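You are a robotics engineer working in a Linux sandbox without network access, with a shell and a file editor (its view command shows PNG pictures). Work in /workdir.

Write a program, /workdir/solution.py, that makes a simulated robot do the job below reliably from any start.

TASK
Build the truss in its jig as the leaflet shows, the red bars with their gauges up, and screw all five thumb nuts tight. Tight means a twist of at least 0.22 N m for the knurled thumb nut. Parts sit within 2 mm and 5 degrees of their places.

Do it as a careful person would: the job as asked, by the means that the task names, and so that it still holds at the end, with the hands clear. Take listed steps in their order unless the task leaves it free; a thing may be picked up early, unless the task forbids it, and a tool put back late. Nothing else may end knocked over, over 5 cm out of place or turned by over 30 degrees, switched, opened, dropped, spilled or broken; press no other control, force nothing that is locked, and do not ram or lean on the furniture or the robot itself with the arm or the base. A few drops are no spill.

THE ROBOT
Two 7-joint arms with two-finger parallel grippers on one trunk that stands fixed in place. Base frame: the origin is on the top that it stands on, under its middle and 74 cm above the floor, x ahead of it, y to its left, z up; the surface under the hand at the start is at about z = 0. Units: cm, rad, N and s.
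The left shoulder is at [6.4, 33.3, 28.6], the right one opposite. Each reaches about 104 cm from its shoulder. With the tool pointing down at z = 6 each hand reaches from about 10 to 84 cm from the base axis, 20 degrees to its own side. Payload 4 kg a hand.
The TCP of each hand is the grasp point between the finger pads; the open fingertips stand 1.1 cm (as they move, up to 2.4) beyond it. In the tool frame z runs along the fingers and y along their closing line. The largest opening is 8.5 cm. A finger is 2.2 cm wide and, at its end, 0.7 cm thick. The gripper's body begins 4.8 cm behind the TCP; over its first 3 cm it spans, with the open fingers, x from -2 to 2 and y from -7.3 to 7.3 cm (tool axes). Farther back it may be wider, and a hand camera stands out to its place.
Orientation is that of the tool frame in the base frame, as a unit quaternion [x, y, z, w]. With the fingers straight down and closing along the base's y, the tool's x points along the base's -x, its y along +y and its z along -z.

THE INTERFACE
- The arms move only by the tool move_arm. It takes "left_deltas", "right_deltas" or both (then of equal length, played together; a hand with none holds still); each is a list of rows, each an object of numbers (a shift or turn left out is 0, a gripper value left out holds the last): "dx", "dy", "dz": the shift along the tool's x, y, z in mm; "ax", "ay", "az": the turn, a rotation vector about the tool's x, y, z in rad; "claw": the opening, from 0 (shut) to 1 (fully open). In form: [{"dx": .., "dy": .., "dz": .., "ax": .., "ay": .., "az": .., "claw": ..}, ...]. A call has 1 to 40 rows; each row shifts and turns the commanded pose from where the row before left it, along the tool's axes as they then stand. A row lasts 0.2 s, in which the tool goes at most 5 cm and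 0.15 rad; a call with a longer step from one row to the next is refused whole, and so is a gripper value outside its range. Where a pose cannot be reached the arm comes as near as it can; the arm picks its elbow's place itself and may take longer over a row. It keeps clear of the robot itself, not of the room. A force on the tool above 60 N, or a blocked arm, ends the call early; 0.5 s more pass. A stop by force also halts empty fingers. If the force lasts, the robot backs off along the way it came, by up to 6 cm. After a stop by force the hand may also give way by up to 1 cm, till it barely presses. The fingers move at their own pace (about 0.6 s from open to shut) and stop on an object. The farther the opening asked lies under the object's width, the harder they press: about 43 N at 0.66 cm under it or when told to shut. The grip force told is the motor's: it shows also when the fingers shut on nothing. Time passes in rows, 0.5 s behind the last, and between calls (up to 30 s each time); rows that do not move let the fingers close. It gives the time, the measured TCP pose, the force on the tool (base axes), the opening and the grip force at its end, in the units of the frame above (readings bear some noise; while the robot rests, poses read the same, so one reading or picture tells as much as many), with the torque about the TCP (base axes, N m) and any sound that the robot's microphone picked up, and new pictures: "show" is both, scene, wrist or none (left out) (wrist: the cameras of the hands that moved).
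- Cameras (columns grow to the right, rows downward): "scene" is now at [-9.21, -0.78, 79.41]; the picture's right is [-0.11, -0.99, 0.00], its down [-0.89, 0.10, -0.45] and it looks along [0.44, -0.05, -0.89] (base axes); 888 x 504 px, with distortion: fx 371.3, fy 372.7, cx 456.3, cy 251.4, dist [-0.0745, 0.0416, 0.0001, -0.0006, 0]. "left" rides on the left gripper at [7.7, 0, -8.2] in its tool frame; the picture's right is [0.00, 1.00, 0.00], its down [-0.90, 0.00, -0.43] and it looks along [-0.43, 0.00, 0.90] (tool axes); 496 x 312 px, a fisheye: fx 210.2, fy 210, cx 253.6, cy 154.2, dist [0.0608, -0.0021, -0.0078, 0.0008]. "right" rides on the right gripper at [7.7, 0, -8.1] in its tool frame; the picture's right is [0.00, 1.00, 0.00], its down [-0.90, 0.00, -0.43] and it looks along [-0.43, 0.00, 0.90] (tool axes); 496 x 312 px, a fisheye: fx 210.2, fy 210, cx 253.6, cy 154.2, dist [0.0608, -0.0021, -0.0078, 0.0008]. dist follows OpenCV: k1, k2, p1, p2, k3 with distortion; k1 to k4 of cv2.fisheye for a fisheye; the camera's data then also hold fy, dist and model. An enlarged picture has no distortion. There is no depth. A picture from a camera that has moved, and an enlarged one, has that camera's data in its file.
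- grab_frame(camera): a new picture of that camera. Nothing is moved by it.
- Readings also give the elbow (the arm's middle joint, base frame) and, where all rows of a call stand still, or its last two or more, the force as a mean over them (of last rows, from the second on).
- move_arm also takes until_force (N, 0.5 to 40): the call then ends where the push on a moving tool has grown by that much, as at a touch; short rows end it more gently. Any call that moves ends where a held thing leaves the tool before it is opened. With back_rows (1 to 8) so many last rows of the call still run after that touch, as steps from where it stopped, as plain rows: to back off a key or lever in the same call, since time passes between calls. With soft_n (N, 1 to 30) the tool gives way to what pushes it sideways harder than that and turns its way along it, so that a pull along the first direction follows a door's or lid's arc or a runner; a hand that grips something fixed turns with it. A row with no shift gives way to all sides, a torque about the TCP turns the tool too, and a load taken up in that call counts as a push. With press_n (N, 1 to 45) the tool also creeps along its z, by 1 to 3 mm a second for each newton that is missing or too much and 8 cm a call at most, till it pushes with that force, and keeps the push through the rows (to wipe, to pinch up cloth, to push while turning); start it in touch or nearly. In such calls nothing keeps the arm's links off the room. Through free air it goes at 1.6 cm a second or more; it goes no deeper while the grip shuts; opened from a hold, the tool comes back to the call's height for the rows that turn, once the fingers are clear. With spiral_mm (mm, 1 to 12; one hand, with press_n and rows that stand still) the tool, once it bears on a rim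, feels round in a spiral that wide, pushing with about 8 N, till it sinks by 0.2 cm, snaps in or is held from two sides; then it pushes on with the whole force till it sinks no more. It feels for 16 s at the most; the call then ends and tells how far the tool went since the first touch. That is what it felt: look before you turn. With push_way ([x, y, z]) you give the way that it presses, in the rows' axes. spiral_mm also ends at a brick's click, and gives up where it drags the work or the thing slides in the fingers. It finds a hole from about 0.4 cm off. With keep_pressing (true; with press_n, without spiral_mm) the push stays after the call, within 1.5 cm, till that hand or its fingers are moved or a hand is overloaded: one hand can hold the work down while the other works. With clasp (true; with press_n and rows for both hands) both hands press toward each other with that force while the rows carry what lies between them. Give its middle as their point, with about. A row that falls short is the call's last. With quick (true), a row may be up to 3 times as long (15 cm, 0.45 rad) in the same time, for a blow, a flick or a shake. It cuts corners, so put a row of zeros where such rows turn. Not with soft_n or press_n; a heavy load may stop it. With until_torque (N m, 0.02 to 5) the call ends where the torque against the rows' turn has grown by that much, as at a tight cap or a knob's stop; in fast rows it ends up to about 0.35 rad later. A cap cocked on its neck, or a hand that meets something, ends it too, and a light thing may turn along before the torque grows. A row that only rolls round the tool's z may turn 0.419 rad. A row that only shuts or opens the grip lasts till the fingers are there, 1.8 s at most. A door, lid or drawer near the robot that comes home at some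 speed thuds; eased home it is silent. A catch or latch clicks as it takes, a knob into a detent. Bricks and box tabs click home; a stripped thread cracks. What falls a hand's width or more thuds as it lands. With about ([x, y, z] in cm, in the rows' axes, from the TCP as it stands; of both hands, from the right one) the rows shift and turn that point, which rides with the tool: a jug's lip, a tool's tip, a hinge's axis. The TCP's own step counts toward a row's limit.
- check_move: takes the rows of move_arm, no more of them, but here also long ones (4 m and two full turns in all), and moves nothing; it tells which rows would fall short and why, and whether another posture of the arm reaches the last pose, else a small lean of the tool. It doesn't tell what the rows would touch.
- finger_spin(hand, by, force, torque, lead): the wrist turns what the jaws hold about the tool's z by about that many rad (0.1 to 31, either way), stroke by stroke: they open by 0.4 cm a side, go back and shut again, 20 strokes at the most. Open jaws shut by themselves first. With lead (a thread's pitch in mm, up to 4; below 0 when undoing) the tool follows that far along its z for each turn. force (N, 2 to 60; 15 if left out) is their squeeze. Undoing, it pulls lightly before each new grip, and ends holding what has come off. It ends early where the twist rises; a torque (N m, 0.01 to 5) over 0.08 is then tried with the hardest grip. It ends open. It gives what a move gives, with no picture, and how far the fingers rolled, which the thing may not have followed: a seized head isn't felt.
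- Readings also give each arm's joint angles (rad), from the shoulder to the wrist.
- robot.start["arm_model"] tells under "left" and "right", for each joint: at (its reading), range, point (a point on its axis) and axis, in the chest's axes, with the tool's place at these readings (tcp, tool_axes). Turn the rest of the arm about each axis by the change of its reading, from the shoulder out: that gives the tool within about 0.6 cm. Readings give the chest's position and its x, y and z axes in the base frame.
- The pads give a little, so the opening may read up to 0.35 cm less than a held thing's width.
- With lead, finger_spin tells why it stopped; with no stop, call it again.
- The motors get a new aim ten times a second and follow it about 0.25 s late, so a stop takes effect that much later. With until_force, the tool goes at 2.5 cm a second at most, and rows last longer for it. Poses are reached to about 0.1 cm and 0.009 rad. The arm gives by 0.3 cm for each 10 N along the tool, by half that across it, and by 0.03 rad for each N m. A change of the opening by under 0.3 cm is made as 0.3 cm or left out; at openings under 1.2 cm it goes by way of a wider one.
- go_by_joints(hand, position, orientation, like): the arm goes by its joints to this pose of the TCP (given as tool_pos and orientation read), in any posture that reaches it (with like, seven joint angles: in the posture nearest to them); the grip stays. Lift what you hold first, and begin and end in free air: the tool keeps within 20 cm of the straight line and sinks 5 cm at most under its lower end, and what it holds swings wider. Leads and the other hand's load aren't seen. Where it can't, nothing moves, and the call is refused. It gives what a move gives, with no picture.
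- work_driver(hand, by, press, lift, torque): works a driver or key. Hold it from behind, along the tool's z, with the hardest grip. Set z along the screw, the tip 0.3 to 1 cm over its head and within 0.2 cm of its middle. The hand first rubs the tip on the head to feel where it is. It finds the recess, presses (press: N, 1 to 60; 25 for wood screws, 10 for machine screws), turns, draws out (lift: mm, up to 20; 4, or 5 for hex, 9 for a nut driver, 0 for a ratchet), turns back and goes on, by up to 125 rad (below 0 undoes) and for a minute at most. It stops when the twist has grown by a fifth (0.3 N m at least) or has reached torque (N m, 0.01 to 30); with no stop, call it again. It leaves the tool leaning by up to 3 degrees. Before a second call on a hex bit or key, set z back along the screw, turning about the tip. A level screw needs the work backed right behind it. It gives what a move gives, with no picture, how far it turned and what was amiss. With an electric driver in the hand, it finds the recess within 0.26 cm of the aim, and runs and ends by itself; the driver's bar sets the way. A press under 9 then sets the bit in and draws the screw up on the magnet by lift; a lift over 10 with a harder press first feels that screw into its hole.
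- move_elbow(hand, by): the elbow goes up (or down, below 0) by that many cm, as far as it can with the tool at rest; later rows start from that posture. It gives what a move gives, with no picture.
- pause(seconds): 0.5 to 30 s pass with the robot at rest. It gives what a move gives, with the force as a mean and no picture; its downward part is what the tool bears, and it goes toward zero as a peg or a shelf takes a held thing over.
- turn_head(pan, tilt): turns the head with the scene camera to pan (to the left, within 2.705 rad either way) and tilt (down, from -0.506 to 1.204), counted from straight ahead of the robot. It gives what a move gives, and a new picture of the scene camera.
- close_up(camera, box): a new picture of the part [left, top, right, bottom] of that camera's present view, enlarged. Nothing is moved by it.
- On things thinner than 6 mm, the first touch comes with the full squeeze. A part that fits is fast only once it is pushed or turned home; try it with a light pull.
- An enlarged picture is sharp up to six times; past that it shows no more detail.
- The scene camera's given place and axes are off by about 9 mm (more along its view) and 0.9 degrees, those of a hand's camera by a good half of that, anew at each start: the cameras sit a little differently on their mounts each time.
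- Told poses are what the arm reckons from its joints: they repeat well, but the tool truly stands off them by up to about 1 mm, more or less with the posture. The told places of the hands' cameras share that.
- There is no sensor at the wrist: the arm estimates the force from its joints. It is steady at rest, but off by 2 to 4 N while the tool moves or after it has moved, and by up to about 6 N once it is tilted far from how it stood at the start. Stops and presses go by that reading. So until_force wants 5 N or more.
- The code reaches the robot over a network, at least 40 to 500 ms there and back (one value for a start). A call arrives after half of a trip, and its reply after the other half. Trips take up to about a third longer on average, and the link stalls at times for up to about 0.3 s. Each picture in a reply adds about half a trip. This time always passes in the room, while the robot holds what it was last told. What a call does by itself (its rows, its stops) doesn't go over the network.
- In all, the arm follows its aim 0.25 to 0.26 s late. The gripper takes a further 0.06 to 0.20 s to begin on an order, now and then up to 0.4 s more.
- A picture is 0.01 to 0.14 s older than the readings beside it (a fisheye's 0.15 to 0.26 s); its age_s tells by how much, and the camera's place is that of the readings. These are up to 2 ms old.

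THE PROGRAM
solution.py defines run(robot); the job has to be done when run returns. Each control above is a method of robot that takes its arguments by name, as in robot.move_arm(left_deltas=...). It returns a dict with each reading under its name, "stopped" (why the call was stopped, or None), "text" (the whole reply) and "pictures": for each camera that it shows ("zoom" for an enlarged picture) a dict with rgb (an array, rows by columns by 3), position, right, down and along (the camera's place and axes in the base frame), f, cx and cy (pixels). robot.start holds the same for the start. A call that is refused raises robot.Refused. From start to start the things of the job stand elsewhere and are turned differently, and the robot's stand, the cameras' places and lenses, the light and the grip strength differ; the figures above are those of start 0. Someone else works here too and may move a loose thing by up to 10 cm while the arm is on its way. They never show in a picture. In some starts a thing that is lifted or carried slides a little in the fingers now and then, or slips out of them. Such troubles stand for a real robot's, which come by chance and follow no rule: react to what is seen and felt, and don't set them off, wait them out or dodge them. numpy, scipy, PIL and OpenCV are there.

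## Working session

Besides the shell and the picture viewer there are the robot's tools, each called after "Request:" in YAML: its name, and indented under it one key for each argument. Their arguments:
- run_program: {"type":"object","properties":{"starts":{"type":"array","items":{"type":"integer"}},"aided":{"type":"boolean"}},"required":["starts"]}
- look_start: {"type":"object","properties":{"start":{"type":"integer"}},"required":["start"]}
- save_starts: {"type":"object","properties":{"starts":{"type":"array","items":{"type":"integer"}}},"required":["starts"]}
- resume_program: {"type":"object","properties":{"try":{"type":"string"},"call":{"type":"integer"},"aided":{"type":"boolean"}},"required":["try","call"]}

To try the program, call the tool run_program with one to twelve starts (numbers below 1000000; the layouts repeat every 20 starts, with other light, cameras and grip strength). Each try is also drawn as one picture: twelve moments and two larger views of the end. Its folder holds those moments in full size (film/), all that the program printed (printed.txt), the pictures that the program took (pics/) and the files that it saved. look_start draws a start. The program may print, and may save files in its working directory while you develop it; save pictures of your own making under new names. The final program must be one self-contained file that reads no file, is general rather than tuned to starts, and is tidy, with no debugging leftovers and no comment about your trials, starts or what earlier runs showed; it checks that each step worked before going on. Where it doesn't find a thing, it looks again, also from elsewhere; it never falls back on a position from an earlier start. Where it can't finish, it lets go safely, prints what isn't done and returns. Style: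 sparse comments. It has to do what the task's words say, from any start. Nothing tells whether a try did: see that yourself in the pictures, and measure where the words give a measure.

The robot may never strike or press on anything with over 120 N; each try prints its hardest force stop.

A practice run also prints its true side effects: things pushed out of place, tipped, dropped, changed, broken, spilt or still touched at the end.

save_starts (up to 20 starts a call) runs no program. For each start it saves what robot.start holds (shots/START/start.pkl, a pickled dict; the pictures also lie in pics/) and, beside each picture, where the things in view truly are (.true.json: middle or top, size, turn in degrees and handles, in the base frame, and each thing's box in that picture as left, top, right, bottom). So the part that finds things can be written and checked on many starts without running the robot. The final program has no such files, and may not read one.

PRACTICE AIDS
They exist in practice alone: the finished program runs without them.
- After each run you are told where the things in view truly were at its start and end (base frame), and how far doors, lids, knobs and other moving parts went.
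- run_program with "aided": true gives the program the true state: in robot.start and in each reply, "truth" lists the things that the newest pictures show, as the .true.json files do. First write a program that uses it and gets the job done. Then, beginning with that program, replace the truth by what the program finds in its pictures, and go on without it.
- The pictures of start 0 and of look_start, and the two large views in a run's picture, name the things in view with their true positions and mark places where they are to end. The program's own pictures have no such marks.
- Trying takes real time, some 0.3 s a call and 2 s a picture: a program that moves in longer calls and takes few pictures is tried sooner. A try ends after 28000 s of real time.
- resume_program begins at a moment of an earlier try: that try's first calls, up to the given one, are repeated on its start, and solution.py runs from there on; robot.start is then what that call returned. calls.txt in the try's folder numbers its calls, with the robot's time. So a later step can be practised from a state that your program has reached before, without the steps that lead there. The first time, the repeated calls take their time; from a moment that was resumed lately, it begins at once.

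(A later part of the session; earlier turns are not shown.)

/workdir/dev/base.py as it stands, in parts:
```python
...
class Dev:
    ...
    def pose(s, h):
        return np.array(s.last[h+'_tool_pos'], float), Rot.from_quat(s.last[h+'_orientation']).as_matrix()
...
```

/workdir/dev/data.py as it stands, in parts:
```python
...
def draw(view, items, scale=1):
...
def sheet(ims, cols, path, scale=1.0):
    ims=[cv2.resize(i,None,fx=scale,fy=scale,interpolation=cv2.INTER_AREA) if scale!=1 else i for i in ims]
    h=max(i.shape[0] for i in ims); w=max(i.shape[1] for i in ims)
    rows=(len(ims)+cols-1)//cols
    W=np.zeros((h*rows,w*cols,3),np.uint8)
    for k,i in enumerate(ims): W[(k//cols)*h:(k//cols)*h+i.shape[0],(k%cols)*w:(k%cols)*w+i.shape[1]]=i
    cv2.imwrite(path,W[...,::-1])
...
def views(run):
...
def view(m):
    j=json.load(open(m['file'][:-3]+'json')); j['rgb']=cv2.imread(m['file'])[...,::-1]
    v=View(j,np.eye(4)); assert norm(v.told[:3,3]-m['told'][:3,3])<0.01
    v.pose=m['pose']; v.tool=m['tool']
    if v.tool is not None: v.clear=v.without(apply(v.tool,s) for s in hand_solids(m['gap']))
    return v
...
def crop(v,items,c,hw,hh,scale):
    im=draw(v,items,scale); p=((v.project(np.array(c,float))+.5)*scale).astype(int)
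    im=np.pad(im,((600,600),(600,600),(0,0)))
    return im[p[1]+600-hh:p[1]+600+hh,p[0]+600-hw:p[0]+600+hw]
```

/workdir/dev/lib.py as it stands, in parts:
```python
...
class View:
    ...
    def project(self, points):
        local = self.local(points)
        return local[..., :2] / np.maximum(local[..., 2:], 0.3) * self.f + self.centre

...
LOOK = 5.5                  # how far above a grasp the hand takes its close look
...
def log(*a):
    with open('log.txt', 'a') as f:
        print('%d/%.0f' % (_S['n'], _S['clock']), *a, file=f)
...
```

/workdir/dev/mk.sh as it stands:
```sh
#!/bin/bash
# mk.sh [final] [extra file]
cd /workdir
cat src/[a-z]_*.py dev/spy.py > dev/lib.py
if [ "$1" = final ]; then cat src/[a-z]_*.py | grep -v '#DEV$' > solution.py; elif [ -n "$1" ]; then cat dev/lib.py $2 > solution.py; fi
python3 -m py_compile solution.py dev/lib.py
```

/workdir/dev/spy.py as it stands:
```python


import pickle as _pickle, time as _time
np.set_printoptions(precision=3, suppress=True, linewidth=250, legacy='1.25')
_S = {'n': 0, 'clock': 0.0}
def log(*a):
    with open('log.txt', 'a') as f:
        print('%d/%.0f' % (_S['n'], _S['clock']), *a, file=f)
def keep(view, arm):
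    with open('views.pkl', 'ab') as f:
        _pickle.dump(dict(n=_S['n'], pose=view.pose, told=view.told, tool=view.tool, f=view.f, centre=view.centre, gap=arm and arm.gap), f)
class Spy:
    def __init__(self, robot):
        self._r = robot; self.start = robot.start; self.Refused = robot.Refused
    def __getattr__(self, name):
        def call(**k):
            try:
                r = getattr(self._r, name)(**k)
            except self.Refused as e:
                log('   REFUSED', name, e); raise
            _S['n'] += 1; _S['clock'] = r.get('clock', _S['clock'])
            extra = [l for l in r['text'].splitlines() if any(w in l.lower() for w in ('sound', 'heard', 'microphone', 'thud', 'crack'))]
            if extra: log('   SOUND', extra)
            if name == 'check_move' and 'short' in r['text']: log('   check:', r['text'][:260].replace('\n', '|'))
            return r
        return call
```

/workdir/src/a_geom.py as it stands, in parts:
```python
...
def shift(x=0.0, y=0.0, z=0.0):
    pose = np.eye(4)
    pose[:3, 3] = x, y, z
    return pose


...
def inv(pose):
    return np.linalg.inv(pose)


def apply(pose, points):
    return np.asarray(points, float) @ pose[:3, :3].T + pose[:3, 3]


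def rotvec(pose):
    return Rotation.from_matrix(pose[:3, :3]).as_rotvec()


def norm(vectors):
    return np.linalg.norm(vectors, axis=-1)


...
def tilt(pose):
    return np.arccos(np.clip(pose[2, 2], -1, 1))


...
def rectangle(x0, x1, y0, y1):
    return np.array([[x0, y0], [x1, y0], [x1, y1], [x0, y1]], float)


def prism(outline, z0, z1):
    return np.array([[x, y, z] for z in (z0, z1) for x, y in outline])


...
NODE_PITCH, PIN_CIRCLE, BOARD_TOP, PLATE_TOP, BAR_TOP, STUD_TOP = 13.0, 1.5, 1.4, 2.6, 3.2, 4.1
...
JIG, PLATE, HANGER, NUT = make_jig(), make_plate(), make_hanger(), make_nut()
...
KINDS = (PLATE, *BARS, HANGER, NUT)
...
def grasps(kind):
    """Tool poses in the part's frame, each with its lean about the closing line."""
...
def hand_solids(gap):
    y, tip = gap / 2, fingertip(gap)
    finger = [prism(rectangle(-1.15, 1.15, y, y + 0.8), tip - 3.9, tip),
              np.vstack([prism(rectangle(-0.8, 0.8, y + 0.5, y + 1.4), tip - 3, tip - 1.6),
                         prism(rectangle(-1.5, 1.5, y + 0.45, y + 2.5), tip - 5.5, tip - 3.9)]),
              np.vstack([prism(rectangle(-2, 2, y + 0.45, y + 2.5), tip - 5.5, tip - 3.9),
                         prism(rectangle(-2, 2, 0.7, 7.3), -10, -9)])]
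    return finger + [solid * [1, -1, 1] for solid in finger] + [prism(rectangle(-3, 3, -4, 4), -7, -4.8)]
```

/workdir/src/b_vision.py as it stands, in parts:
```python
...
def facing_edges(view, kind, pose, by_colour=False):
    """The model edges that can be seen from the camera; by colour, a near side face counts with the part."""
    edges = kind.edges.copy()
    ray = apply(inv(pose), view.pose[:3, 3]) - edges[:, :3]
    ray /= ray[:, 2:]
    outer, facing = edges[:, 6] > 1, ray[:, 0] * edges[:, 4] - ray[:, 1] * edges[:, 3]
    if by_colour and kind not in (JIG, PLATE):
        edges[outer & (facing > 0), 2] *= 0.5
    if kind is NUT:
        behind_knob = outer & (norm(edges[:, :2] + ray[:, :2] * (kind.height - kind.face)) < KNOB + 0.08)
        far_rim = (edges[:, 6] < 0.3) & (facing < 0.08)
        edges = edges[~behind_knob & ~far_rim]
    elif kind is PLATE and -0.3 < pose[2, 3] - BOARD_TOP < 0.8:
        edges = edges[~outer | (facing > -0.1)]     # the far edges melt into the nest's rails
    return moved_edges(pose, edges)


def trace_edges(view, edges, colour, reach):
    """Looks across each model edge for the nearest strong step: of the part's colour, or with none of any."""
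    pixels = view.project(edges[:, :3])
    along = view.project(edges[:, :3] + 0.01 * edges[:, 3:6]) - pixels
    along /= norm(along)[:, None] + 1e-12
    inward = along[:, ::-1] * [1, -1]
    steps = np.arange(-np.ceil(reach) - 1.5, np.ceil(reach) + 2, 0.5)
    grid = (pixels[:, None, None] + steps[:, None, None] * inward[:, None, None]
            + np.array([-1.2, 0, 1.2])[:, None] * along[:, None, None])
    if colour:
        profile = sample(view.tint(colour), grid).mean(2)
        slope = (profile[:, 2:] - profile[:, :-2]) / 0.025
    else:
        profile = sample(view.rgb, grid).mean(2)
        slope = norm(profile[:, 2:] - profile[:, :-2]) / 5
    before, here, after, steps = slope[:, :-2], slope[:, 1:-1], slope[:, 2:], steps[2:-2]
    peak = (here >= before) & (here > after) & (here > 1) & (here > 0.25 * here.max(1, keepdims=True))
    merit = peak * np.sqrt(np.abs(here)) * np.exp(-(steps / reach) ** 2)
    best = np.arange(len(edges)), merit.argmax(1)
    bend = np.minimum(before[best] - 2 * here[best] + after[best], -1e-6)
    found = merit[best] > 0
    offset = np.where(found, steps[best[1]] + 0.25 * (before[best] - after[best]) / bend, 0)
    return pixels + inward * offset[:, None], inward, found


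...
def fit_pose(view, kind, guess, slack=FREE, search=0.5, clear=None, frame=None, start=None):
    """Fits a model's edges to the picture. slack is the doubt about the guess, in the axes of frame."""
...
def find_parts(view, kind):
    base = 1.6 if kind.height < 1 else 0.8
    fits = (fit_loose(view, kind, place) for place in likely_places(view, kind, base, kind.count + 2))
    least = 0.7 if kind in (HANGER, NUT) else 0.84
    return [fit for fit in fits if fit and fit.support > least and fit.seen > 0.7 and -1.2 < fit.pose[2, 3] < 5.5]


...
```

View /workdir/v/a.png

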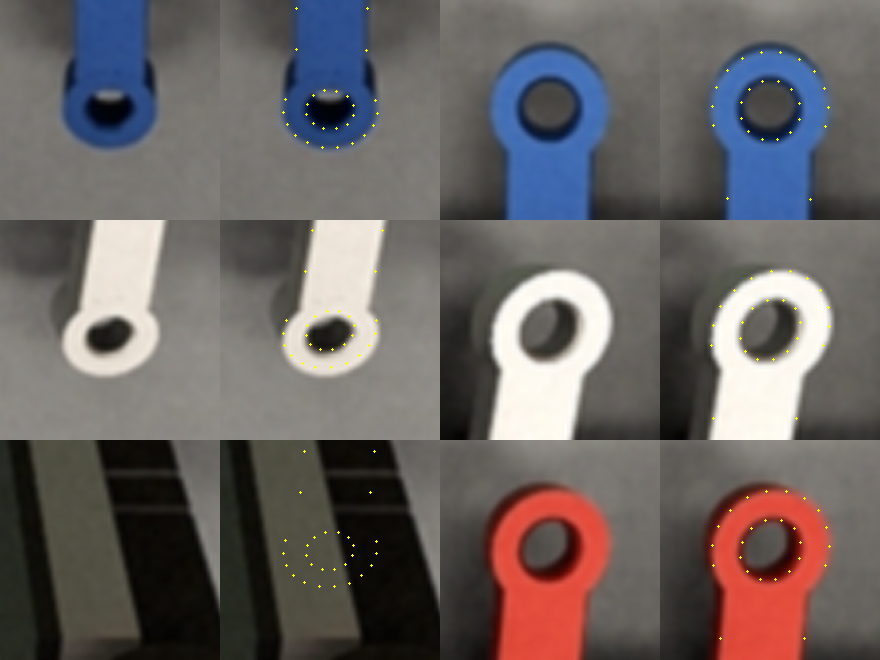

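```bash
cd /workdir && python3 - <<'E'
p='src/a_geom.py'; s=open(p).read()
s=s.replace("[prism(rectangle(-3, 3, -4, 4), -7, -4.8)]","[prism(rectangle(-2.1, 2.1, -4, 4), -7, -4.8)]")
open(p,'w').write(s)
p='src/b_vision.py'; s=open(p).read()
s=s.replace("""    elif kind is PLATE and -0.3 < pose[2, 3] - BOARD_TOP < 0.8:
        edges = edges[~outer | (facing > -0.1)]     # the far edges melt into the nest's rails
""","""    elif kind is PLATE:
        nested = -0.3 < pose[2, 3] - BOARD_TOP < 0.8    # then the far edges melt into the nest's rails
        edges = edges[(facing > -0.1) | (outer & (not nested))]
""")
open(p,'w').write(s)
E
dev/mk.sh; cd dev; cat > t_hold.py <<'E'
from data import *
import re
def nums(s): return [float(x) for x in re.findall(r'-?\d+\.?\d*(?:e-?\d+)?',s)]
K={k.name:k for k in KINDS}
R={}
for run in ('010_start0','010_start3','010_start14','010_start17'):
    V=views(run); fresh=False
    for l in open(f'../runs/{run}/log.txt'):
        w=l.split(); n=int(w[0].split('/')[0])
        if w[1]=='seat': k=K[' '.join(w[3:5])]
        if w[1]=='look': ln=n; a=nums(' '.join(w[2:]))
        if w[1]=='grip': fresh=True; arm=w[2][0]
        if w[1]=='hold' and fresh:
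            fresh=False
            if k is NUT: continue
            lv=view(V[ln]); F=[f for f in find_parts(lv,k) if norm(f.pose[:2,3]-a[1:3])<1]
            if not F: print('none',run,ln); continue
            rel=inv(F[0].pose)@shift(z=-LOOK)@lv.tool
            g,lean=min(grasps(k),key=lambda g:norm(rotvec(inv(g[0])@rel)))
            v=view(V[n]); hold=inv(g); guess=v.tool@hold; frame=v.tool@shift(z=hold[2,3]-k.face)
            row=[]
            for slack in ((0.3,0.1,0.3,0.01,0.003,0.01),(0.6,0.1,0.4,0.015,0.2,0.02)):
                f=fit_pose(v,k,guess,slack,0.35,frame=frame)
                row+=[f.support,*(inv(v.tool)@f.pose-hold)[:3,3],rotvec(inv(v.tool)@f.pose@inv(hold))[1]]
            R.setdefault((k.name,run[9:],arm),[]).append(row)
            if row[0]<0.8: print(run,n,k.name,round(lean,2),np.array(row))
for k,a in sorted(R.items()): print(*k,len(a),np.median(a,0),np.std(a,0)[[3,8,9]])
E
OMP_NUM_THREADS=1 python3 t_hold.py
```

```text
010_start0 364 blue bar 0.08 [ 0.689 -0.191  0.084  0.258  0.     0.9   -0.072  0.089 -0.266  0.094]
010_start0 401 blue bar 0.08 [ 0.475 -0.213  0.081  0.306  0.     0.877 -0.138  0.092  0.003  0.099]
010_start0 470 blue bar 0.08 [ 0.691 -0.102  0.055  0.023 -0.     0.596 -0.125  0.051  0.067 -0.005]
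010_start0 507 blue bar 0.08 [ 0.508  0.15   0.085  0.166  0.     0.932 -0.23   0.091 -0.029  0.097]
010_start0 544 blue bar 0.08 [ 0.65  -0.283  0.071  0.486  0.     0.914 -0.171  0.09  -0.004  0.093]
010_start0 615 blue bar 0.08 [ 0.618  0.055  0.095 -0.058 -0.001  0.782 -0.052  0.089  0.11  -0.029]
010_start0 652 blue bar 0.08 [ 0.741  0.07   0.086  0.081 -0.     0.782 -0.013  0.091  0.03  -0.042]
010_start0 683 white bar 0.0 [ 0.789 -0.116  0.088  0.169 -0.     0.877 -0.189  0.081  0.333 -0.023]
010_start0 718 red bar 0.08 [ 0.618 -0.05   0.077 -0.072 -0.     0.649 -0.162  0.054  0.184 -0.027]
010_start0 778 red bar 0.0 [ 0.754 -0.041  0.098  0.141 -0.     0.842 -0.146  0.093  0.358 -0.031]
010_start3 148 blue bar 0.08 [ 0.633 -0.203  0.004 -0.072  0.     0.804 -0.154 -0.028  0.185  0.084]
010_start3 168 blue bar 0.0 [ 0.672 -0.002 -0.02  -0.273 -0.     0.797 -0.242 -0.023  0.255 -0.079]
010_start3 194 blue bar 0.17 [ 0.267  0.263 -0.006  0.09  -0.     0.288  0.516 -0.015 -0.252  0.046]
010_start3 211 white bar 0.0 [ 0.789 -0.245 -0.031  0.32   0.001  0.789 -0.206 -0.028  0.236  0.012]
010_start3 248 white bar 0.0 [ 0.786 -0.228 -0.033  0.374  0.001  0.75  -0.184 -0.028  0.283  0.013]
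010_start3 285 white bar 0.0 [ 0.786 -0.171 -0.03   0.292  0.001  0.786 -0.144 -0.028  0.235  0.009]
010_start3 314 white bar 0.0 [ 0.786 -0.203 -0.03   0.294  0.001  0.768 -0.161 -0.026  0.207  0.013]
010_start3 351 white bar 0.0 [ 0.786 -0.244 -0.031  0.334  0.001  0.786 -0.194 -0.027  0.228  0.016]
010_start3 388 white bar 0.08 [ 0.527 -0.013 -0.027  0.104 -0.     0.586 -0.108 -0.038  0.421 -0.011]
010_start3 425 white bar 0.08 [ 0.418 -0.049 -0.024  0.181 -0.     0.649 -0.207 -0.036  0.443 -0.043]
010_start3 447 white bar 0.08 [ 0.491  0.02  -0.025  0.234 -0.     0.618 -0.115 -0.035  0.514 -0.033]
010_start14 227 blue bar 0.08 [ 0.643  0.092 -0.059 -0.077 -0.     0.981  0.255 -0.042 -0.141  0.097]
010_start14 258 blue bar 0.08 [ 0.627 -0.014 -0.051 -0.312  0.     0.904  0.139 -0.042 -0.099  0.11 ]
010_start14 296 blue bar 0.08 [ 0.691  0.017 -0.05   0.243  0.     0.887  0.176 -0.043 -0.329  0.098]
010_start14 313 blue bar 0.08 [ 0.571 -0.014 -0.043  0.084  0.     0.667  0.18  -0.029 -0.218  0.075]
010_start14 350 blue bar 0.08 [ 0.509 -0.001 -0.056  0.159  0.     0.852  0.095 -0.045 -0.091  0.084]
010_start14 387 blue bar 0.08 [ 0.589 -0.107 -0.027  0.203  0.     0.925  0.168 -0.044 -0.2    0.096]
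010_start14 424 blue bar 0.08 [ 0.554 -0.048 -0.022  0.01   0.     0.868  0.133 -0.045 -0.073  0.079]
010_start14 455 white bar 0.0 [ 0.796 -0.015 -0.037  0.227 -0.     0.745 -0.019 -0.038  0.353  0.013]
010_start14 472 white bar 0.0 [ 0.792 -0.007 -0.035  0.19  -0.     0.736 -0.039 -0.033  0.292 -0.001]
010_start14 503 red bar 0.08 [ 0.517 -0.057 -0.016 -0.123 -0.     0.796  0.025 -0.036  0.065  0.074]
010_start14 566 red bar 0.08 [ 0.491 -0.049 -0.029 -0.056  0.     0.525 -0.041 -0.03  -0.166 -0.109]
010_start14 635 load hanger 0.34 [ 0.424 -0.017  0.     0.025 -0.     0.475 -0.141  0.004  0.202 -0.013]
010_start14 655 load hanger 0.34 [ 0.186 -0.093 -0.013 -0.018 -0.     0.361 -0.051  0.015  0.356  0.102]
010_start14 677 load hanger 0.34 [ 0.323 -0.165  0.043  0.544  0.001  0.508  0.09   0.026  0.334  0.065]
010_start17 129 gusset plate 0.26 [ 0.789 -0.057 -0.055 -0.2   -0.     0.807 -0.077 -0.057 -0.184 -0.004]
010_start17 168 gusset plate 0.26 [ 0.75  -0.005 -0.05  -0.265 -0.     0.732 -0.006 -0.055 -0.265 -0.   ]
010_start17 224 blue bar 0.08 [ 0.508  0.075 -0.039 -0.048  0.     0.8    0.241 -0.033 -0.135  0.084]
010_start17 261 blue bar 0.08 [ 0.617 -0.14  -0.023 -0.021  0.     0.542 -0.06  -0.034 -0.096  0.035]
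010_start17 298 blue bar 0.08 [ 0.542  0.019 -0.034  0.133  0.     0.804  0.091 -0.036 -0.126  0.09 ]
010_start17 335 blue bar 0.08 [ 0.567 -0.124 -0.037 -0.045  0.     0.786  0.008 -0.033  0.088  0.091]
010_start17 372 blue bar 0.08 [ 0.475 -0.2   -0.032  0.083  0.     0.825 -0.02  -0.032 -0.022  0.085]
010_start17 409 blue bar 0.08 [ 0.508 -0.016 -0.046  0.134  0.     0.845  0.022 -0.051 -0.046  0.082]
010_start17 446 blue bar 0.08 [ 0.583 -0.047 -0.033 -0.135  0.     0.768  0.09  -0.035 -0.015  0.091]
010_start17 483 blue bar 0.08 [ 0.607 -0.086 -0.04   0.01   0.     0.842 -0.061 -0.033  0.203  0.044]
blue bar 0 r 9 [ 0.689 -0.102  0.085  0.245  0.     0.877 -0.125  0.091  0.03   0.016] [0.155 0.119 0.055]
blue bar 14 r 7 [ 0.589 -0.014 -0.05   0.084  0.     0.887  0.168 -0.043 -0.141  0.096] [0.178 0.084 0.011]
blue bar 17 r 8 [ 0.555 -0.066 -0.035 -0.006  0.     0.802  0.015 -0.034 -0.034  0.084] [0.089 0.108 0.021]
blue bar 3 r 3 [ 0.633 -0.002 -0.006 -0.072 -0.     0.797 -0.154 -0.023  0.185  0.046] [0.148 0.224 0.069]
gusset plate 0 l 3 [ 1.    -0.005  0.001 -0.003  0.001  0.982  0.03   0.003 -0.037  0.008] [0.039 0.056 0.003]
gusset plate 0 r 6 [ 0.892 -0.049  0.092 -0.126  0.     0.964 -0.009  0.094 -0.164  0.011] [0.041 0.03  0.009]
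gusset plate 14 l 4 [ 0.938 -0.05   0.006 -0.059  0.     0.955 -0.     0.006 -0.095  0.01 ] [0.052 0.026 0.006]
gusset plate 14 r 3 [ 0.933  0.085 -0.048 -0.15  -0.     0.839 -0.046 -0.051 -0.039 -0.046] [0.015 0.014 0.002]
gusset plate 17 l 6 [ 0.911 -0.031 -0.057 -0.171 -0.     0.894 -0.022 -0.058 -0.164 -0.001] [0.052 0.052 0.005]
gusset plate 3 l 3 [ 1.     0.057  0.003 -0.14   0.     1.     0.093  0.003 -0.187  0.007] [0.055 0.065 0.002]
gusset plate 3 r 2 [ 0.958 -0.063 -0.034  0.166  0.     0.958 -0.045 -0.034  0.148  0.005] [0.243 0.236 0.001]
load hanger 0 r 1 [ 0.967  0.039  0.072  0.031  0.     0.918  0.124  0.079 -0.076  0.014] [0. 0. 0.]
load hanger 14 l 3 [ 0.323 -0.093  0.     0.025 -0.     0.475 -0.051  0.015  0.334  0.065] [0.255 0.068 0.048]
red bar 0 r 3 [ 0.754 -0.05   0.089  0.141 -0.     0.839 -0.162  0.092  0.265 -0.027] [0.159 0.071 0.019]
red bar 14 r 4 [ 0.674 -0.011 -0.035  0.058  0.     0.815  0.039 -0.036  0.139  0.005] [0.184 0.161 0.066]
white bar 0 r 2 [ 0.816 -0.145  0.09   0.218 -0.     0.895 -0.211  0.083  0.366 -0.021] [0.048 0.033 0.002]
white bar 14 r 2 [ 0.794 -0.011 -0.036  0.209 -0.     0.741 -0.029 -0.035  0.323  0.006] [0.019 0.03  0.007]
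white bar 3 r 8 [ 0.786 -0.187 -0.03   0.293  0.001  0.759 -0.173 -0.028  0.26   0.01 ] [0.083 0.112 0.022]
```

```bash
cd /workdir/dev; python3 - <<'E'
s=open('t_hold.py').read()
s=s.replace("""            g,lean=min(grasps(k),key=lambda g:norm(rotvec(inv(g[0])@rel)))
            v=view(V[n]);""","""            v=view(V[n])
            g,lean=min(grasps(k),key=lambda g:0.1*norm(rotvec(inv(g[0])@rel))+abs(g[0][2,0]-v.tool[2,0]))
            pass;""")
s=s.replace("if row[0]<0.8: print(run,n,k.name,round(lean,2),np.array(row))","""if row[0]<0.75: print(run,n,k.name,round(lean,2),np.array(row)); IM.append(crop(v,[(k,f.pose,(255,0,255))],f.pose[:3,3],110,170,1))""")
s=s.replace("R={}\n","R={};IM=[]\n")+"\nsheet(IM[:10],5,'../v/a.png')\n"
open('t_hold.py','w').write(s)
E
OMP_NUM_THREADS=1 python3 t_hold.py | grep -v "^gusset"
```

```text
010_start14 635 load hanger 0.34 [ 0.424 -0.017  0.     0.025 -0.     0.475 -0.141  0.004  0.202 -0.013]
010_start14 655 load hanger 0.43 [ 0.349 -0.114  0.01   0.299  0.     0.508 -0.039 -0.     0.329  0.045]
010_start14 677 load hanger 0.43 [ 0.467  0.21  -0.022  0.018 -0.001  0.484  0.007  0.011  0.322 -0.022]
010_start17 483 blue bar 0.0 [ 0.702  0.137 -0.04  -0.028 -0.001  0.842 -0.041 -0.033  0.284 -0.039]
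blue bar 0 r 9 [ 0.86  -0.182  0.088  0.15   0.001  0.883 -0.121  0.092  0.077  0.014] [0.107 0.105 0.005]
blue bar 14 r 7 [ 0.906  0.139 -0.044  0.036  0.     0.944  0.193 -0.044 -0.058  0.014] [0.089 0.076 0.005]
blue bar 17 r 8 [ 0.804  0.062 -0.034  0.05   0.     0.823  0.049 -0.033  0.063  0.005] [0.105 0.117 0.015]
blue bar 3 r 3 [ 0.86  -0.251 -0.027  0.198  0.     0.839 -0.23  -0.026  0.172  0.005] [0.034 0.05  0.002]
load hanger 0 r 1 [ 0.967  0.039  0.072  0.031  0.     0.918  0.124  0.079 -0.076  0.014] [0. 0. 0.]
load hanger 14 l 3 [ 0.424 -0.017  0.     0.025 -0.     0.484 -0.039  0.004  0.322 -0.013] [0.131 0.058 0.029]
red bar 0 r 3 [ 0.754 -0.187  0.089  0.141  0.     0.839 -0.194  0.092  0.265  0.005] [0.139 0.162 0.019]
red bar 14 r 4 [ 0.833  0.037 -0.041  0.24   0.     0.844  0.069 -0.042  0.206  0.012] [0.099 0.082 0.01 ]
white bar 0 r 2 [ 0.816 -0.145  0.09   0.218 -0.     0.895 -0.211  0.083  0.366 -0.021] [0.048 0.033 0.002]
white bar 14 r 2 [ 0.794 -0.011 -0.036  0.209 -0.     0.741 -0.029 -0.035  0.323  0.006] [0.019 0.03  0.007]
white bar 3 r 8 [ 0.786 -0.218 -0.03   0.307  0.001  0.786 -0.194 -0.028  0.254  0.013] [0.084 0.037 0.015]
```

View /workdir/v/a.png

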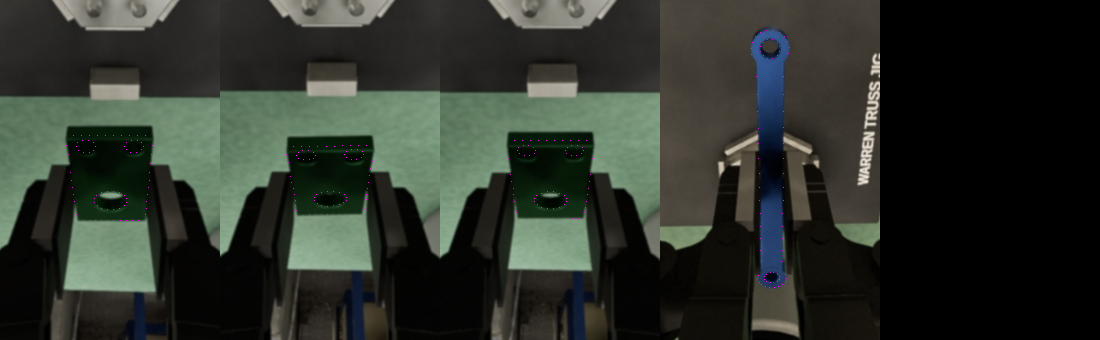

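```bash
cd /workdir && python3 - <<'E'
p='src/b_vision.py'; s=open(p).read()
s=s.replace("""        slope = norm(profile[:, 2:] - profile[:, :-2]) / 5
""","""        slope = norm(profile[:, 2:] - profile[:, :-2]) / np.minimum(1.5 + 0.04 * profile.mean((1, 2)), 5)[:, None]
""")
s=s.replace("""    if kind is NUT:
        behind_knob""","""    elif kind is HANGER:
        edges = np.vstack([edges, edges[outer & (facing > 0.35)] * (1, 1, 0, 1, 1, 1, 1)])
    if kind is NUT:
        behind_knob""")
open(p,'w').write(s)
E
dev/mk.sh; cd dev; OMP_NUM_THREADS=1 python3 t_hold.py | grep -v "^gusset" | cut -c1-110; cat t_find.py
```

```text
010_start14 635 load hanger 0.34 [ 0.441 -0.069 -0.004  0.085  0.     0.414 -0.142  0.002  0.2   -0.011]
010_start14 655 load hanger 0.43 [ 0.342 -0.122  0.009  0.314  0.001  0.458 -0.014  0.001  0.294  0.046]
010_start14 677 load hanger 0.43 [ 0.414  0.205 -0.021  0.025 -0.001  0.417  0.077  0.011  0.218 -0.015]
010_start17 483 blue bar 0.0 [ 0.702  0.137 -0.04  -0.028 -0.001  0.842 -0.041 -0.033  0.284 -0.039]
blue bar 0 r 9 [ 0.86  -0.182  0.088  0.15   0.001  0.883 -0.121  0.092  0.077  0.014] [0.107 0.105 0.005]
blue bar 14 r 7 [ 0.906  0.139 -0.044  0.036  0.     0.944  0.193 -0.044 -0.058  0.014] [0.089 0.076 0.005]
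blue bar 17 r 8 [ 0.804  0.062 -0.034  0.05   0.     0.823  0.049 -0.033  0.063  0.005] [0.105 0.117 0.015]
blue bar 3 r 3 [ 0.86  -0.251 -0.027  0.198  0.     0.839 -0.23  -0.026  0.172  0.005] [0.034 0.05  0.002]
load hanger 0 r 1 [ 0.972  0.02   0.072  0.052 -0.     0.944 -0.006  0.074  0.084 -0.006] [0. 0. 0.]
load hanger 14 l 3 [ 0.414 -0.069 -0.004  0.085  0.     0.417 -0.014  0.002  0.218 -0.011] [0.124 0.041 0.028]
red bar 0 r 3 [ 0.754 -0.187  0.089  0.141  0.     0.839 -0.194  0.092  0.265  0.005] [0.139 0.162 0.019]
red bar 14 r 4 [ 0.833  0.037 -0.041  0.24   0.     0.844  0.069 -0.042  0.206  0.012] [0.099 0.082 0.01 ]
white bar 0 r 2 [ 0.816 -0.145  0.09   0.218 -0.     0.895 -0.211  0.083  0.366 -0.021] [0.048 0.033 0.002]
white bar 14 r 2 [ 0.794 -0.011 -0.036  0.209 -0.     0.741 -0.029 -0.035  0.323  0.006] [0.019 0.03  0.007]
white bar 3 r 8 [ 0.786 -0.218 -0.03   0.307  0.001  0.786 -0.194 -0.028  0.254  0.013] [0.084 0.037 0.015]
from data import *
C=pickle.load(open('cal6.pkl','rb'))
R={}
for s in S6:
    T=truth(s)
    for cam,w,v in load(s):
        if w!='parts' and cam!='scene': continue
        v.pose=v.told@C[s,cam]; t0=time.time()
        for kind in KINDS:
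            F=find_parts(v,kind)
            if cam=='scene' and len(F)!=kind.count: print(s,kind.name,len(F))
            for f in F:
                c=apply(f.pose,[0,0,kind.height/2])
                tt=[t for t in T if NAME[t['name']] is kind and norm(np.array(t['centre'][:2])-c[:2])<1.5]
                r=R.setdefault((cam=='scene',kind.name),([],[]))
                if tt: r[0].append([f.support,norm((c-tt[0]['centre'])[:2]),abs(c[2]-tt[0]['centre'][2]),abs(np.degrees(tilt(f.pose))-tt[0]['tilt'])])
                elif kind is not NUT or c[0]>36 or c[1]>0: r[1].append((s,*c.round().astype(int).tolist()[:2],float(f.support.round(2))))
for k,(a,b) in sorted(R.items()):
    a=np.array(a); print(k,len(a),'sup',np.sort(a[:,0])[:3].round(2),'med',np.median(a,0).round(2),'max',a.max(0)[1:].round(1),'| false',b[:8])
```

```bash
cd /workdir/dev; cat >> data.py <<'E'
def show_fit(v,k,f,hw=200,hh=200,scale=3,gamma=0.5,c=None):
    import copy
    w=copy.copy(v); w.rgb=255*(v.rgb/255)**gamma
    im=draw(w,[(k,f.pose,(255,0,0))],scale)
    if f.matches:
        for p in (f.matches[1]+.5)*scale-.5: cv2.circle(im,tuple(int(round(x)) for x in p),2,(255,255,0),-1)
    p=((v.project(apply(f.pose,[0,0,k.face]) if c is None else c)+.5)*scale).astype(int)
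    im=np.pad(im,((600,600),(600,600),(0,0)))
    return im[p[1]+600-hh:p[1]+600+hh,p[0]+600-hw:p[0]+600+hw]
E
sed -i 's/IM.append(crop(v,\[(k,f.pose,(255,0,255))\],f.pose\[:3,3\],110,170,1))/IM.append(show_fit(v,k,f,170,190))/; s/IM\[:10\],5/IM[:3],3/' t_hold.py; OMP_NUM_THREADS=1 python3 t_hold.py >/dev/null
```

```text
(no output)
```

View /workdir/v/a.png

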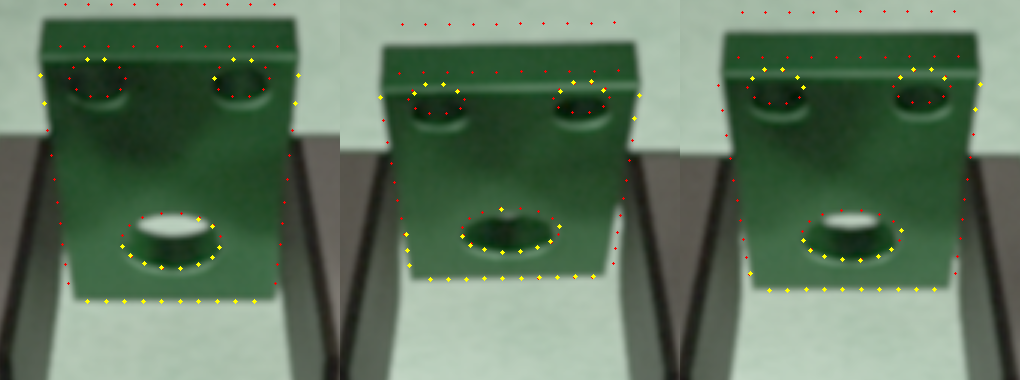

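```bash
cd /workdir && python3 - <<'E'
p='src/b_vision.py'; s=open(p).read()
s=s.replace("edges[outer & (facing > 0), 2] *= 0.5","edges[outer & (facing > 0), 2] *= 0.1 if kind is HANGER else 0.5")
open(p,'w').write(s)
E
dev/mk.sh; cd dev; sed -i 's/if row\[0\]<0.75:/if k is HANGER or (run,n) in (("010_start3",211),("010_start0",718)):/; s/IM\[:3\]/IM[:6]/; s/show_fit(v,k,f,170,190)/show_fit(v,k,f,150,190,3 if k is HANGER else 1.0,c=apply(f.pose,[0,0,.6]))/' t_hold.py; OMP_NUM_THREADS=1 python3 t_hold.py | grep 010_; OMP_NUM_THREADS=1 python3 t_find.py | cut -c1-250
```

```text
010_start0 718 red bar 0.0 [ 0.75  -0.187  0.086 -0.025  0.     0.8   -0.222  0.084 -0.022  0.005]
010_start0 809 load hanger 0.0 [ 0.972  0.027  0.08   0.044 -0.     0.93  -0.075  0.067  0.174 -0.018]
010_start3 211 white bar 0.0 [ 0.789 -0.245 -0.031  0.32   0.001  0.789 -0.206 -0.028  0.236  0.012]
010_start14 635 load hanger 0.34 [ 0.71  -0.217 -0.     0.255  0.     0.718 -0.32   0.009  0.353  0.011]
010_start14 655 load hanger 0.43 [ 0.352 -0.279  0.014  0.388  0.     0.803 -0.157  0.022  0.342  0.086]
010_start14 677 load hanger 0.43 [ 0.74  -0.148  0.017  0.448  0.001  0.795 -0.102  0.046  0.321  0.026]
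1 gusset plate 3
5 thumb nut 3
17 gusset plate 4
(False, 'blue bar') 37 sup [0.85 0.88 0.9 ] med [0.96 0.13 0.15 1.6 ] max [ 0.4  0.6 10.8] | false []
(False, 'gusset plate') 72 sup [0.93 0.98 1.  ] med [1.   0.11 0.08 1.05] max [0.4 0.4 3.3] | false []
(False, 'load hanger') 14 sup [0.85 0.86 0.88] med [0.91 0.21 0.24 2.62] max [0.8 0.9 6.6] | false []
(False, 'red bar') 25 sup [0.87 0.88 0.9 ] med [0.98 0.13 0.11 1.28] max [0.3 0.5 8.2] | false []
(False, 'thumb nut') 32 sup [0.91 0.92 0.93] med [1.   0.13 0.11 1.  ] max [0.3 0.3 2.8] | false []
(False, 'white bar') 24 sup [0.94 1.   1.  ] med [1.   0.16 0.31 1.43] max [0.4 0.7 9.9] | false []
(True, 'blue bar') 24 sup [0.92 0.94 0.94] med [0.99 0.28 0.31 1.35] max [0.5 0.4 3.3] | false []
(True, 'gusset plate') 37 sup [0.93 1.   1.  ] med [1.   0.26 0.15 1.01] max [1.  0.6 1.9] | false []
(True, 'load hanger') 8 sup [0.91 0.91 0.91] med [0.93 0.3  0.19 1.18] max [0.8 0.4 2.8] | false []
(True, 'red bar') 16 sup [0.94 0.96 0.96] med [0.99 0.24 0.28 1.33] max [0.4 0.4 2.9] | false []
(True, 'thumb nut') 16 sup [0.91 0.96 0.98] med [1.   0.17 0.09 1.52] max [0.4 0.4 2.4] | false []
(True, 'white bar') 16 sup [0.9  0.96 1.  ] med [1.   0.2  0.11 1.05] max [0.4 0.2 1.9] | false []
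```

View /workdir/v/a.png

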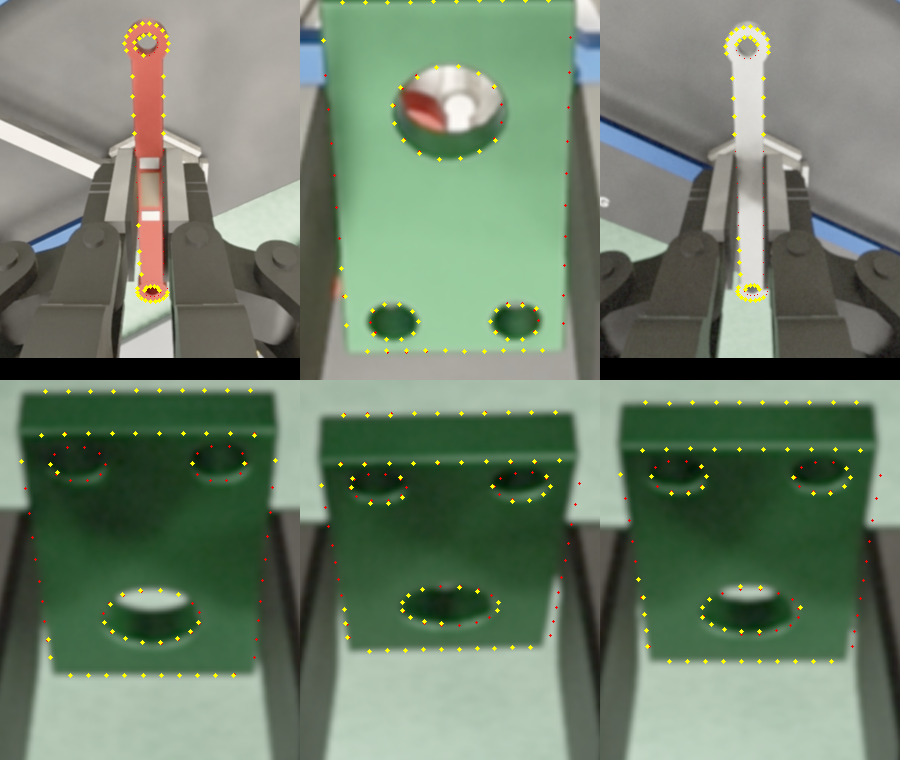

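```bash
cd /workdir/dev; grep -A6 "seat 12" ../runs/010_start14/log.txt | cut -c1-170 | head -8;  grep -A6 "seat 12" ../runs/010_start0/log.txt | cut -c1-170 | head -8; cat > t.py <<'E'
from data import *
import re
ims=[]
for run in ('010_start14','010_start0'):
    V=views(run); on=False
    for l in open(f'../runs/{run}/log.txt'):
        w=l.split()
        if w[1]=='seat': on=w[2]=='12'
        if on and w[1]=='look':
            v=view(V[int(w[0].split('/')[0])]); f=find_parts(v,HANGER)[0]; print(f.support,f.pose[:3,3],tilt(f.pose))
            ims.append(show_fit(v,HANGER,f,220,220,2.5,0.7)); break
sheet(ims,2,'../v/a.png')
E
OMP_NUM_THREADS=1 python3 t.py
```

```text
625/976 seat 12 load hanger
625/976   options 3 [(3.52, 'left', 0.34), (4.26, 'left', 0.42), (5.01, 'left', 0.51)]
629/986    look 0.78 [21.469 40.3    1.812] [ 0.298  0.016 -0.009] [-0.026 -0.016  0.001] 0.024
632/991   grip left 2.67 43.4 [ 0.037 -0.024  0.041] [-1.1, 2.4, 1.1] [-0.03, 0.559, 0.363, 2.429, -0.182, 0.515, 0.475]
635/995    hold 0.49 0.78 [-0.312  0.021  0.032] [-0.     0.111 -0.004] gap 2.67
635/995 TROUBLE the load hanger is not in the fingers as it was
644/1008   found load hanger [20.793 40.     2.372] 0.1 0.82
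645/1008 seat 12 load hanger
800/1177 seat 12 load hanger
800/1177   options 25 [(0.52, 'right', 0.0), (1.29, 'right', 0.09), (1.46, 'right', 0.09)]
803/1182    look 0.99 [26.66  24.38   1.469] [ 0.123  0.236 -0.39 ] [-0.026 -0.01  -0.007] 0.016
806/1186   grip right 2.68 36.0 [ 0.019  0.091 -0.134] [-0.2, -0.8, 2.2] [1.134, 0.986, -0.199, 1.176, 0.195, 0.998, 1.791]
809/1190    hold 0.95 0.8 [0.052 0.076 0.021] [ 0.003 -0.007 -0.004] gap 2.68
809/1190    jig 0.52 0.19 [ 0.076  0.103 -0.044] [-0.001  0.001  0.001]
812/1192   jig again 0.9222797927461139 [ 0.034  0.022 -0.03 ]
0.9302325581395349 [21.243 40.277  1.517] 0.00442193043575604
0.9210526315789473 [26.747 24.386  1.325] 0.020509872562378233
```

View /workdir/v/a.png

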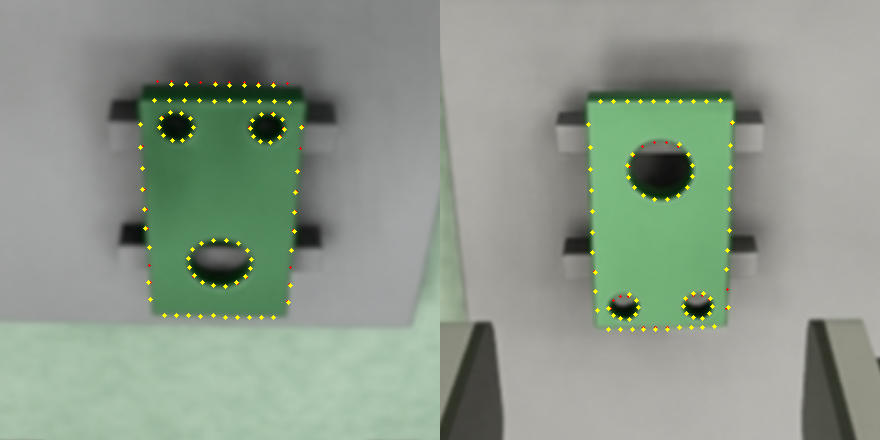

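```bash
cd /workdir; for s in 0 14 3 17; do echo "== $s"; grep -E "cal |jig again|SOUND|REFUSED" runs/010_start$s/log.txt | cut -c1-120 | head -12; done; grep -A14 "seat 13" runs/010_start14/log.txt | cut -c1-150 | head -50
```

```text
== 0
23/40 cal right [ 0.324  0.054 -0.194] [-0.004 -0.008  0.005] [31.812  0.596] 2.9899 [(1.0, 0.04), (0.98, 0.04), (1.0, 0
40/63 cal left [0.617 0.105 1.117] [-0.006 -0.002 -0.006] [31.848  0.41 ] 2.9918 [(1.0, 0.05), (0.99, 0.03), (0.97, 0.03
42/68 scene cal 0.6044444444444445 [-0.191  1.567 -1.002]
152/221   jig again 0.9430051813471503 [-0.063  0.521 -0.042]
812/1192   jig again 0.9222797927461139 [ 0.034  0.022 -0.03 ]
818/1197   jig again 0.9375 [-0.01   0.015 -0.033]
== 14
23/42 cal right [ 0.043 -0.504 -0.417] [ 0.002 -0.001 -0.001] [22.019 13.549] -1.5214 [(1.0, 0.02), (1.0, 0.01), (0.99, 
40/68 cal left [ 0.07  -0.001 -0.269] [ 0.007 -0.005 -0.002] [22.043 13.66 ] -1.5218 [(0.98, 0.05), (1.0, 0.04), (0.99, 
42/72 scene cal 1.0 [-0.728  1.089  1.311]
== 3
23/43 cal right [ 0.411 -0.134 -0.13 ] [-0.003 -0.004  0.005] [26.657  3.462] -1.5707 [(0.98, 0.07), (0.97, 0.03), (0.92
40/68 cal left [-0.128 -0.073  0.033] [-0.006 -0.011 -0.003] [26.566  3.479] -1.573 [(1.0, 0.02), (1.0, 0.02), (0.99, 0.
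42/73 scene cal 0.921875 [-0.417 -0.133  0.331]
== 17
23/45 cal right [-0.155 -0.564 -1.684] [-0.005  0.003  0.016] [26.082  1.004] 0.0677 [(1.0, 0.03), (0.99, 0.01), (0.99, 
40/73 cal left [-0.113 -0.363  0.557] [ 0.007 -0.003 -0.006] [26.207  1.031] 0.0673 [(1.0, 0.02), (1.0, 0.03), (0.99, 0.
42/79 scene cal 0.9490196078431372 [ 0.408  0.261 -0.033]
132/235   jig again 0.9432989690721649 [-0.038 -0.026 -0.066]
138/245   jig again 0.9484536082474226 [ 0.029  0.029 -0.053]
144/255   jig again 0.9430051813471503 [ 0.004 -0.025 -0.058]
171/294   jig again 0.9432989690721649 [-0.025  0.005 -0.058]
184/315   jig again 0.9536082474226805 [ 0.018 -0.017 -0.042]
197/336   jig again 0.9536082474226805 [ 0.001  0.012 -0.051]
203/347   jig again 0.9536082474226805 [ 0.029 -0.055  0.019]
685/1065 seat 13 thumb nut
685/1065   options 212 [(0.44, 'right', 0.0), (0.45, 'right', 0.0), (0.59, 'right', 0.0)]
689/1075    look 0.97 [22.186 -8.635  1.348] [ 0.021 -0.033  0.441] [-0.077  0.075 -0.   ] 0.038
692/1080   grip right 2.65 42.4 [-0.024  0.002  0.001] [1.9, -2.5, 1.7] [0.805, 0.538, -0.237, 2.302, 0.344, 0.374, -0.29]
695/1084    hold 0.92 0.73 [ 0.235 -0.041  0.141] [ 0.002  0.016 -0.   ] gap 2.65
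695/1084    jig 0.68 0.22 [-0.041 -0.036 -0.028] [0.004 0.    0.001]
695/1084    plate 0 0.63 0.95 [0.004 0.052 0.001] 0.002
696/1087    pre [0.002 0.021 1.249] [ 0.003  0.004 -0.005]
697/1089    stop stopped in row 9 (right hand): touch []
697/1089    low [-0.058  0.191  1.039] [-0.003  0.003 -0.   ] [1.7, 2.0, 2.5] [1.114, 1.004, -0.478, 1.105, 0.456, 1.138, 0.29]
697/1089    nut height 1.04
701/1092    hold 0.46 0.76 [ 0.657  0.06  -0.252] [0.001 0.169 0.   ] gap 2.65
701/1092 TROUBLE the thumb nut is not in the fingers as it was
704/1098    stop stopped in row 9 (right hand): touch []
710/1107   found thumb nut [22.007 -6.838  0.902] 0.23 0.91
--
711/1107 seat 13 thumb nut
711/1107   options 232 [(1.24, 'right', 0.0), (1.3, 'right', 0.0), (1.42, 'right', 0.0)]
714/1115    look 0.92 [22.035 -6.667  1.117] [0.028 0.171 0.215] [-0.049  0.023 -0.   ] 0.284
717/1122   grip right 2.65 43.0 [ 0.046 -0.038 -0.133] [0.8, -3.0, 4.2] [0.902, 0.689, -0.361, 2.033, 0.485, 0.782, 0.028]
720/1125    hold 1.0 0.74 [ 0.137 -0.039  0.335] [ 0.001 -0.002  0.   ] gap 2.65
720/1125    jig 0.6 0.19 [-0.03  -0.011 -0.024] [ 0.003 -0.001  0.001]
720/1125    plate 0 0.79 0.93 [-0.027  0.05   0.   ] -0.062
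721/1128    pre [0.044 0.107 1.475] [-0.001  0.007 -0.002]
722/1131    stop stopped in row 9 (right hand): touch []
722/1131    low [ 0.104 -0.063  1.245] [-0.003 -0.    -0.002] [3.3, 0.7, -1.3] [1.131, 0.976, -0.412, 1.129, 0.386, 1.107, 0.072]
722/1131    nut height 1.25
726/1134    hold 0.42 0.74 [ 0.072  0.037 -0.246] [0.001 0.11  0.   ] gap 2.65
726/1134 TROUBLE the thumb nut is not in the fingers as it was
728/1136    stop stopped in row 5 (right hand): the held thing left the tool []
729/1139    stop stopped in row 14 (right hand): touch []
--
736/1149 seat 13 thumb nut
736/1149   options 135 [(2.25, 'right', 0.0), (3.08, 'right', 0.25), (3.21, 'right', 0.17)]
740/1156    look 0.82 [19.012 14.454  0.726] [-2.143 -6.112 -0.431] [ 0.257 -0.08   0.   ] 0.069
740/1156   options 194 [(3.84, 'right', 0.0), (3.86, 'right', 0.0), (3.94, 'right', 0.0)]
744/1160    look 0.71 [18.98  19.477  1.814] [-0.032  5.023  1.088] [-0.148  0.207  0.   ] 0.211
744/1160   options 167 [(2.41, 'right', 0.17), (2.5, 'right', 0.17), (2.64, 'right', 0.25)]
748/1164    look 0.82 [17.551 19.768  1.028] [-1.429  0.291 -0.786] [0.066 0.084 0.   ] 0.279
751/1169   grip right 1.83 0.0 [-0.094 -0.051 -0.035] [-0.3, -0.3, 1.7] [1.255, 0.869, -0.061, 1.433, -0.07, 0.887, -1.255]
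751/1169 TROUBLE the fingers did not close on a thumb nut
755/1178   found thumb nut [22.674 20.641  0.967] 0.21 0.85
756/1178   found thumb nut [ 20.213 -26.65    0.965] 0.02 0.9
756/1178   found thumb nut [ 26.313 -20.382   1.162] 0.03 0.92
756/1178   found thumb nut [ 27.282 -29.003   0.896] 0.03 0.92
756/1178   found thumb nut [ 19.385 -17.974   1.32 ] 0.03 0.91
756/1178 seat 13 thumb nut
756/1178   options 128 [(5.04, 'right', 0.0), (5.14, 'right', 0.0), (5.23, 'right', 0.0)]
760/1185    look 0.74 [20.906 15.339  0.753] [-1.768 -5.303 -0.214] [ 0.363 -0.013  0.   ] 0.152
760/1185   options 206 [(3.89, 'right', 0.0), (3.92, 'right', 0.0), (4.03, 'right', 0.0)]
```

```bash
cd /workdir/dev && cat > t.py <<'E'
from data import *
V=views('010_start14')
ims=[draw(view(V[n]),[]) for n in (695,701,720,726,740,744)]
sheet(ims,3,'../v/a.png',0.7)
E
OMP_NUM_THREADS=1 python3 t.py
```

```text
(no output)
```

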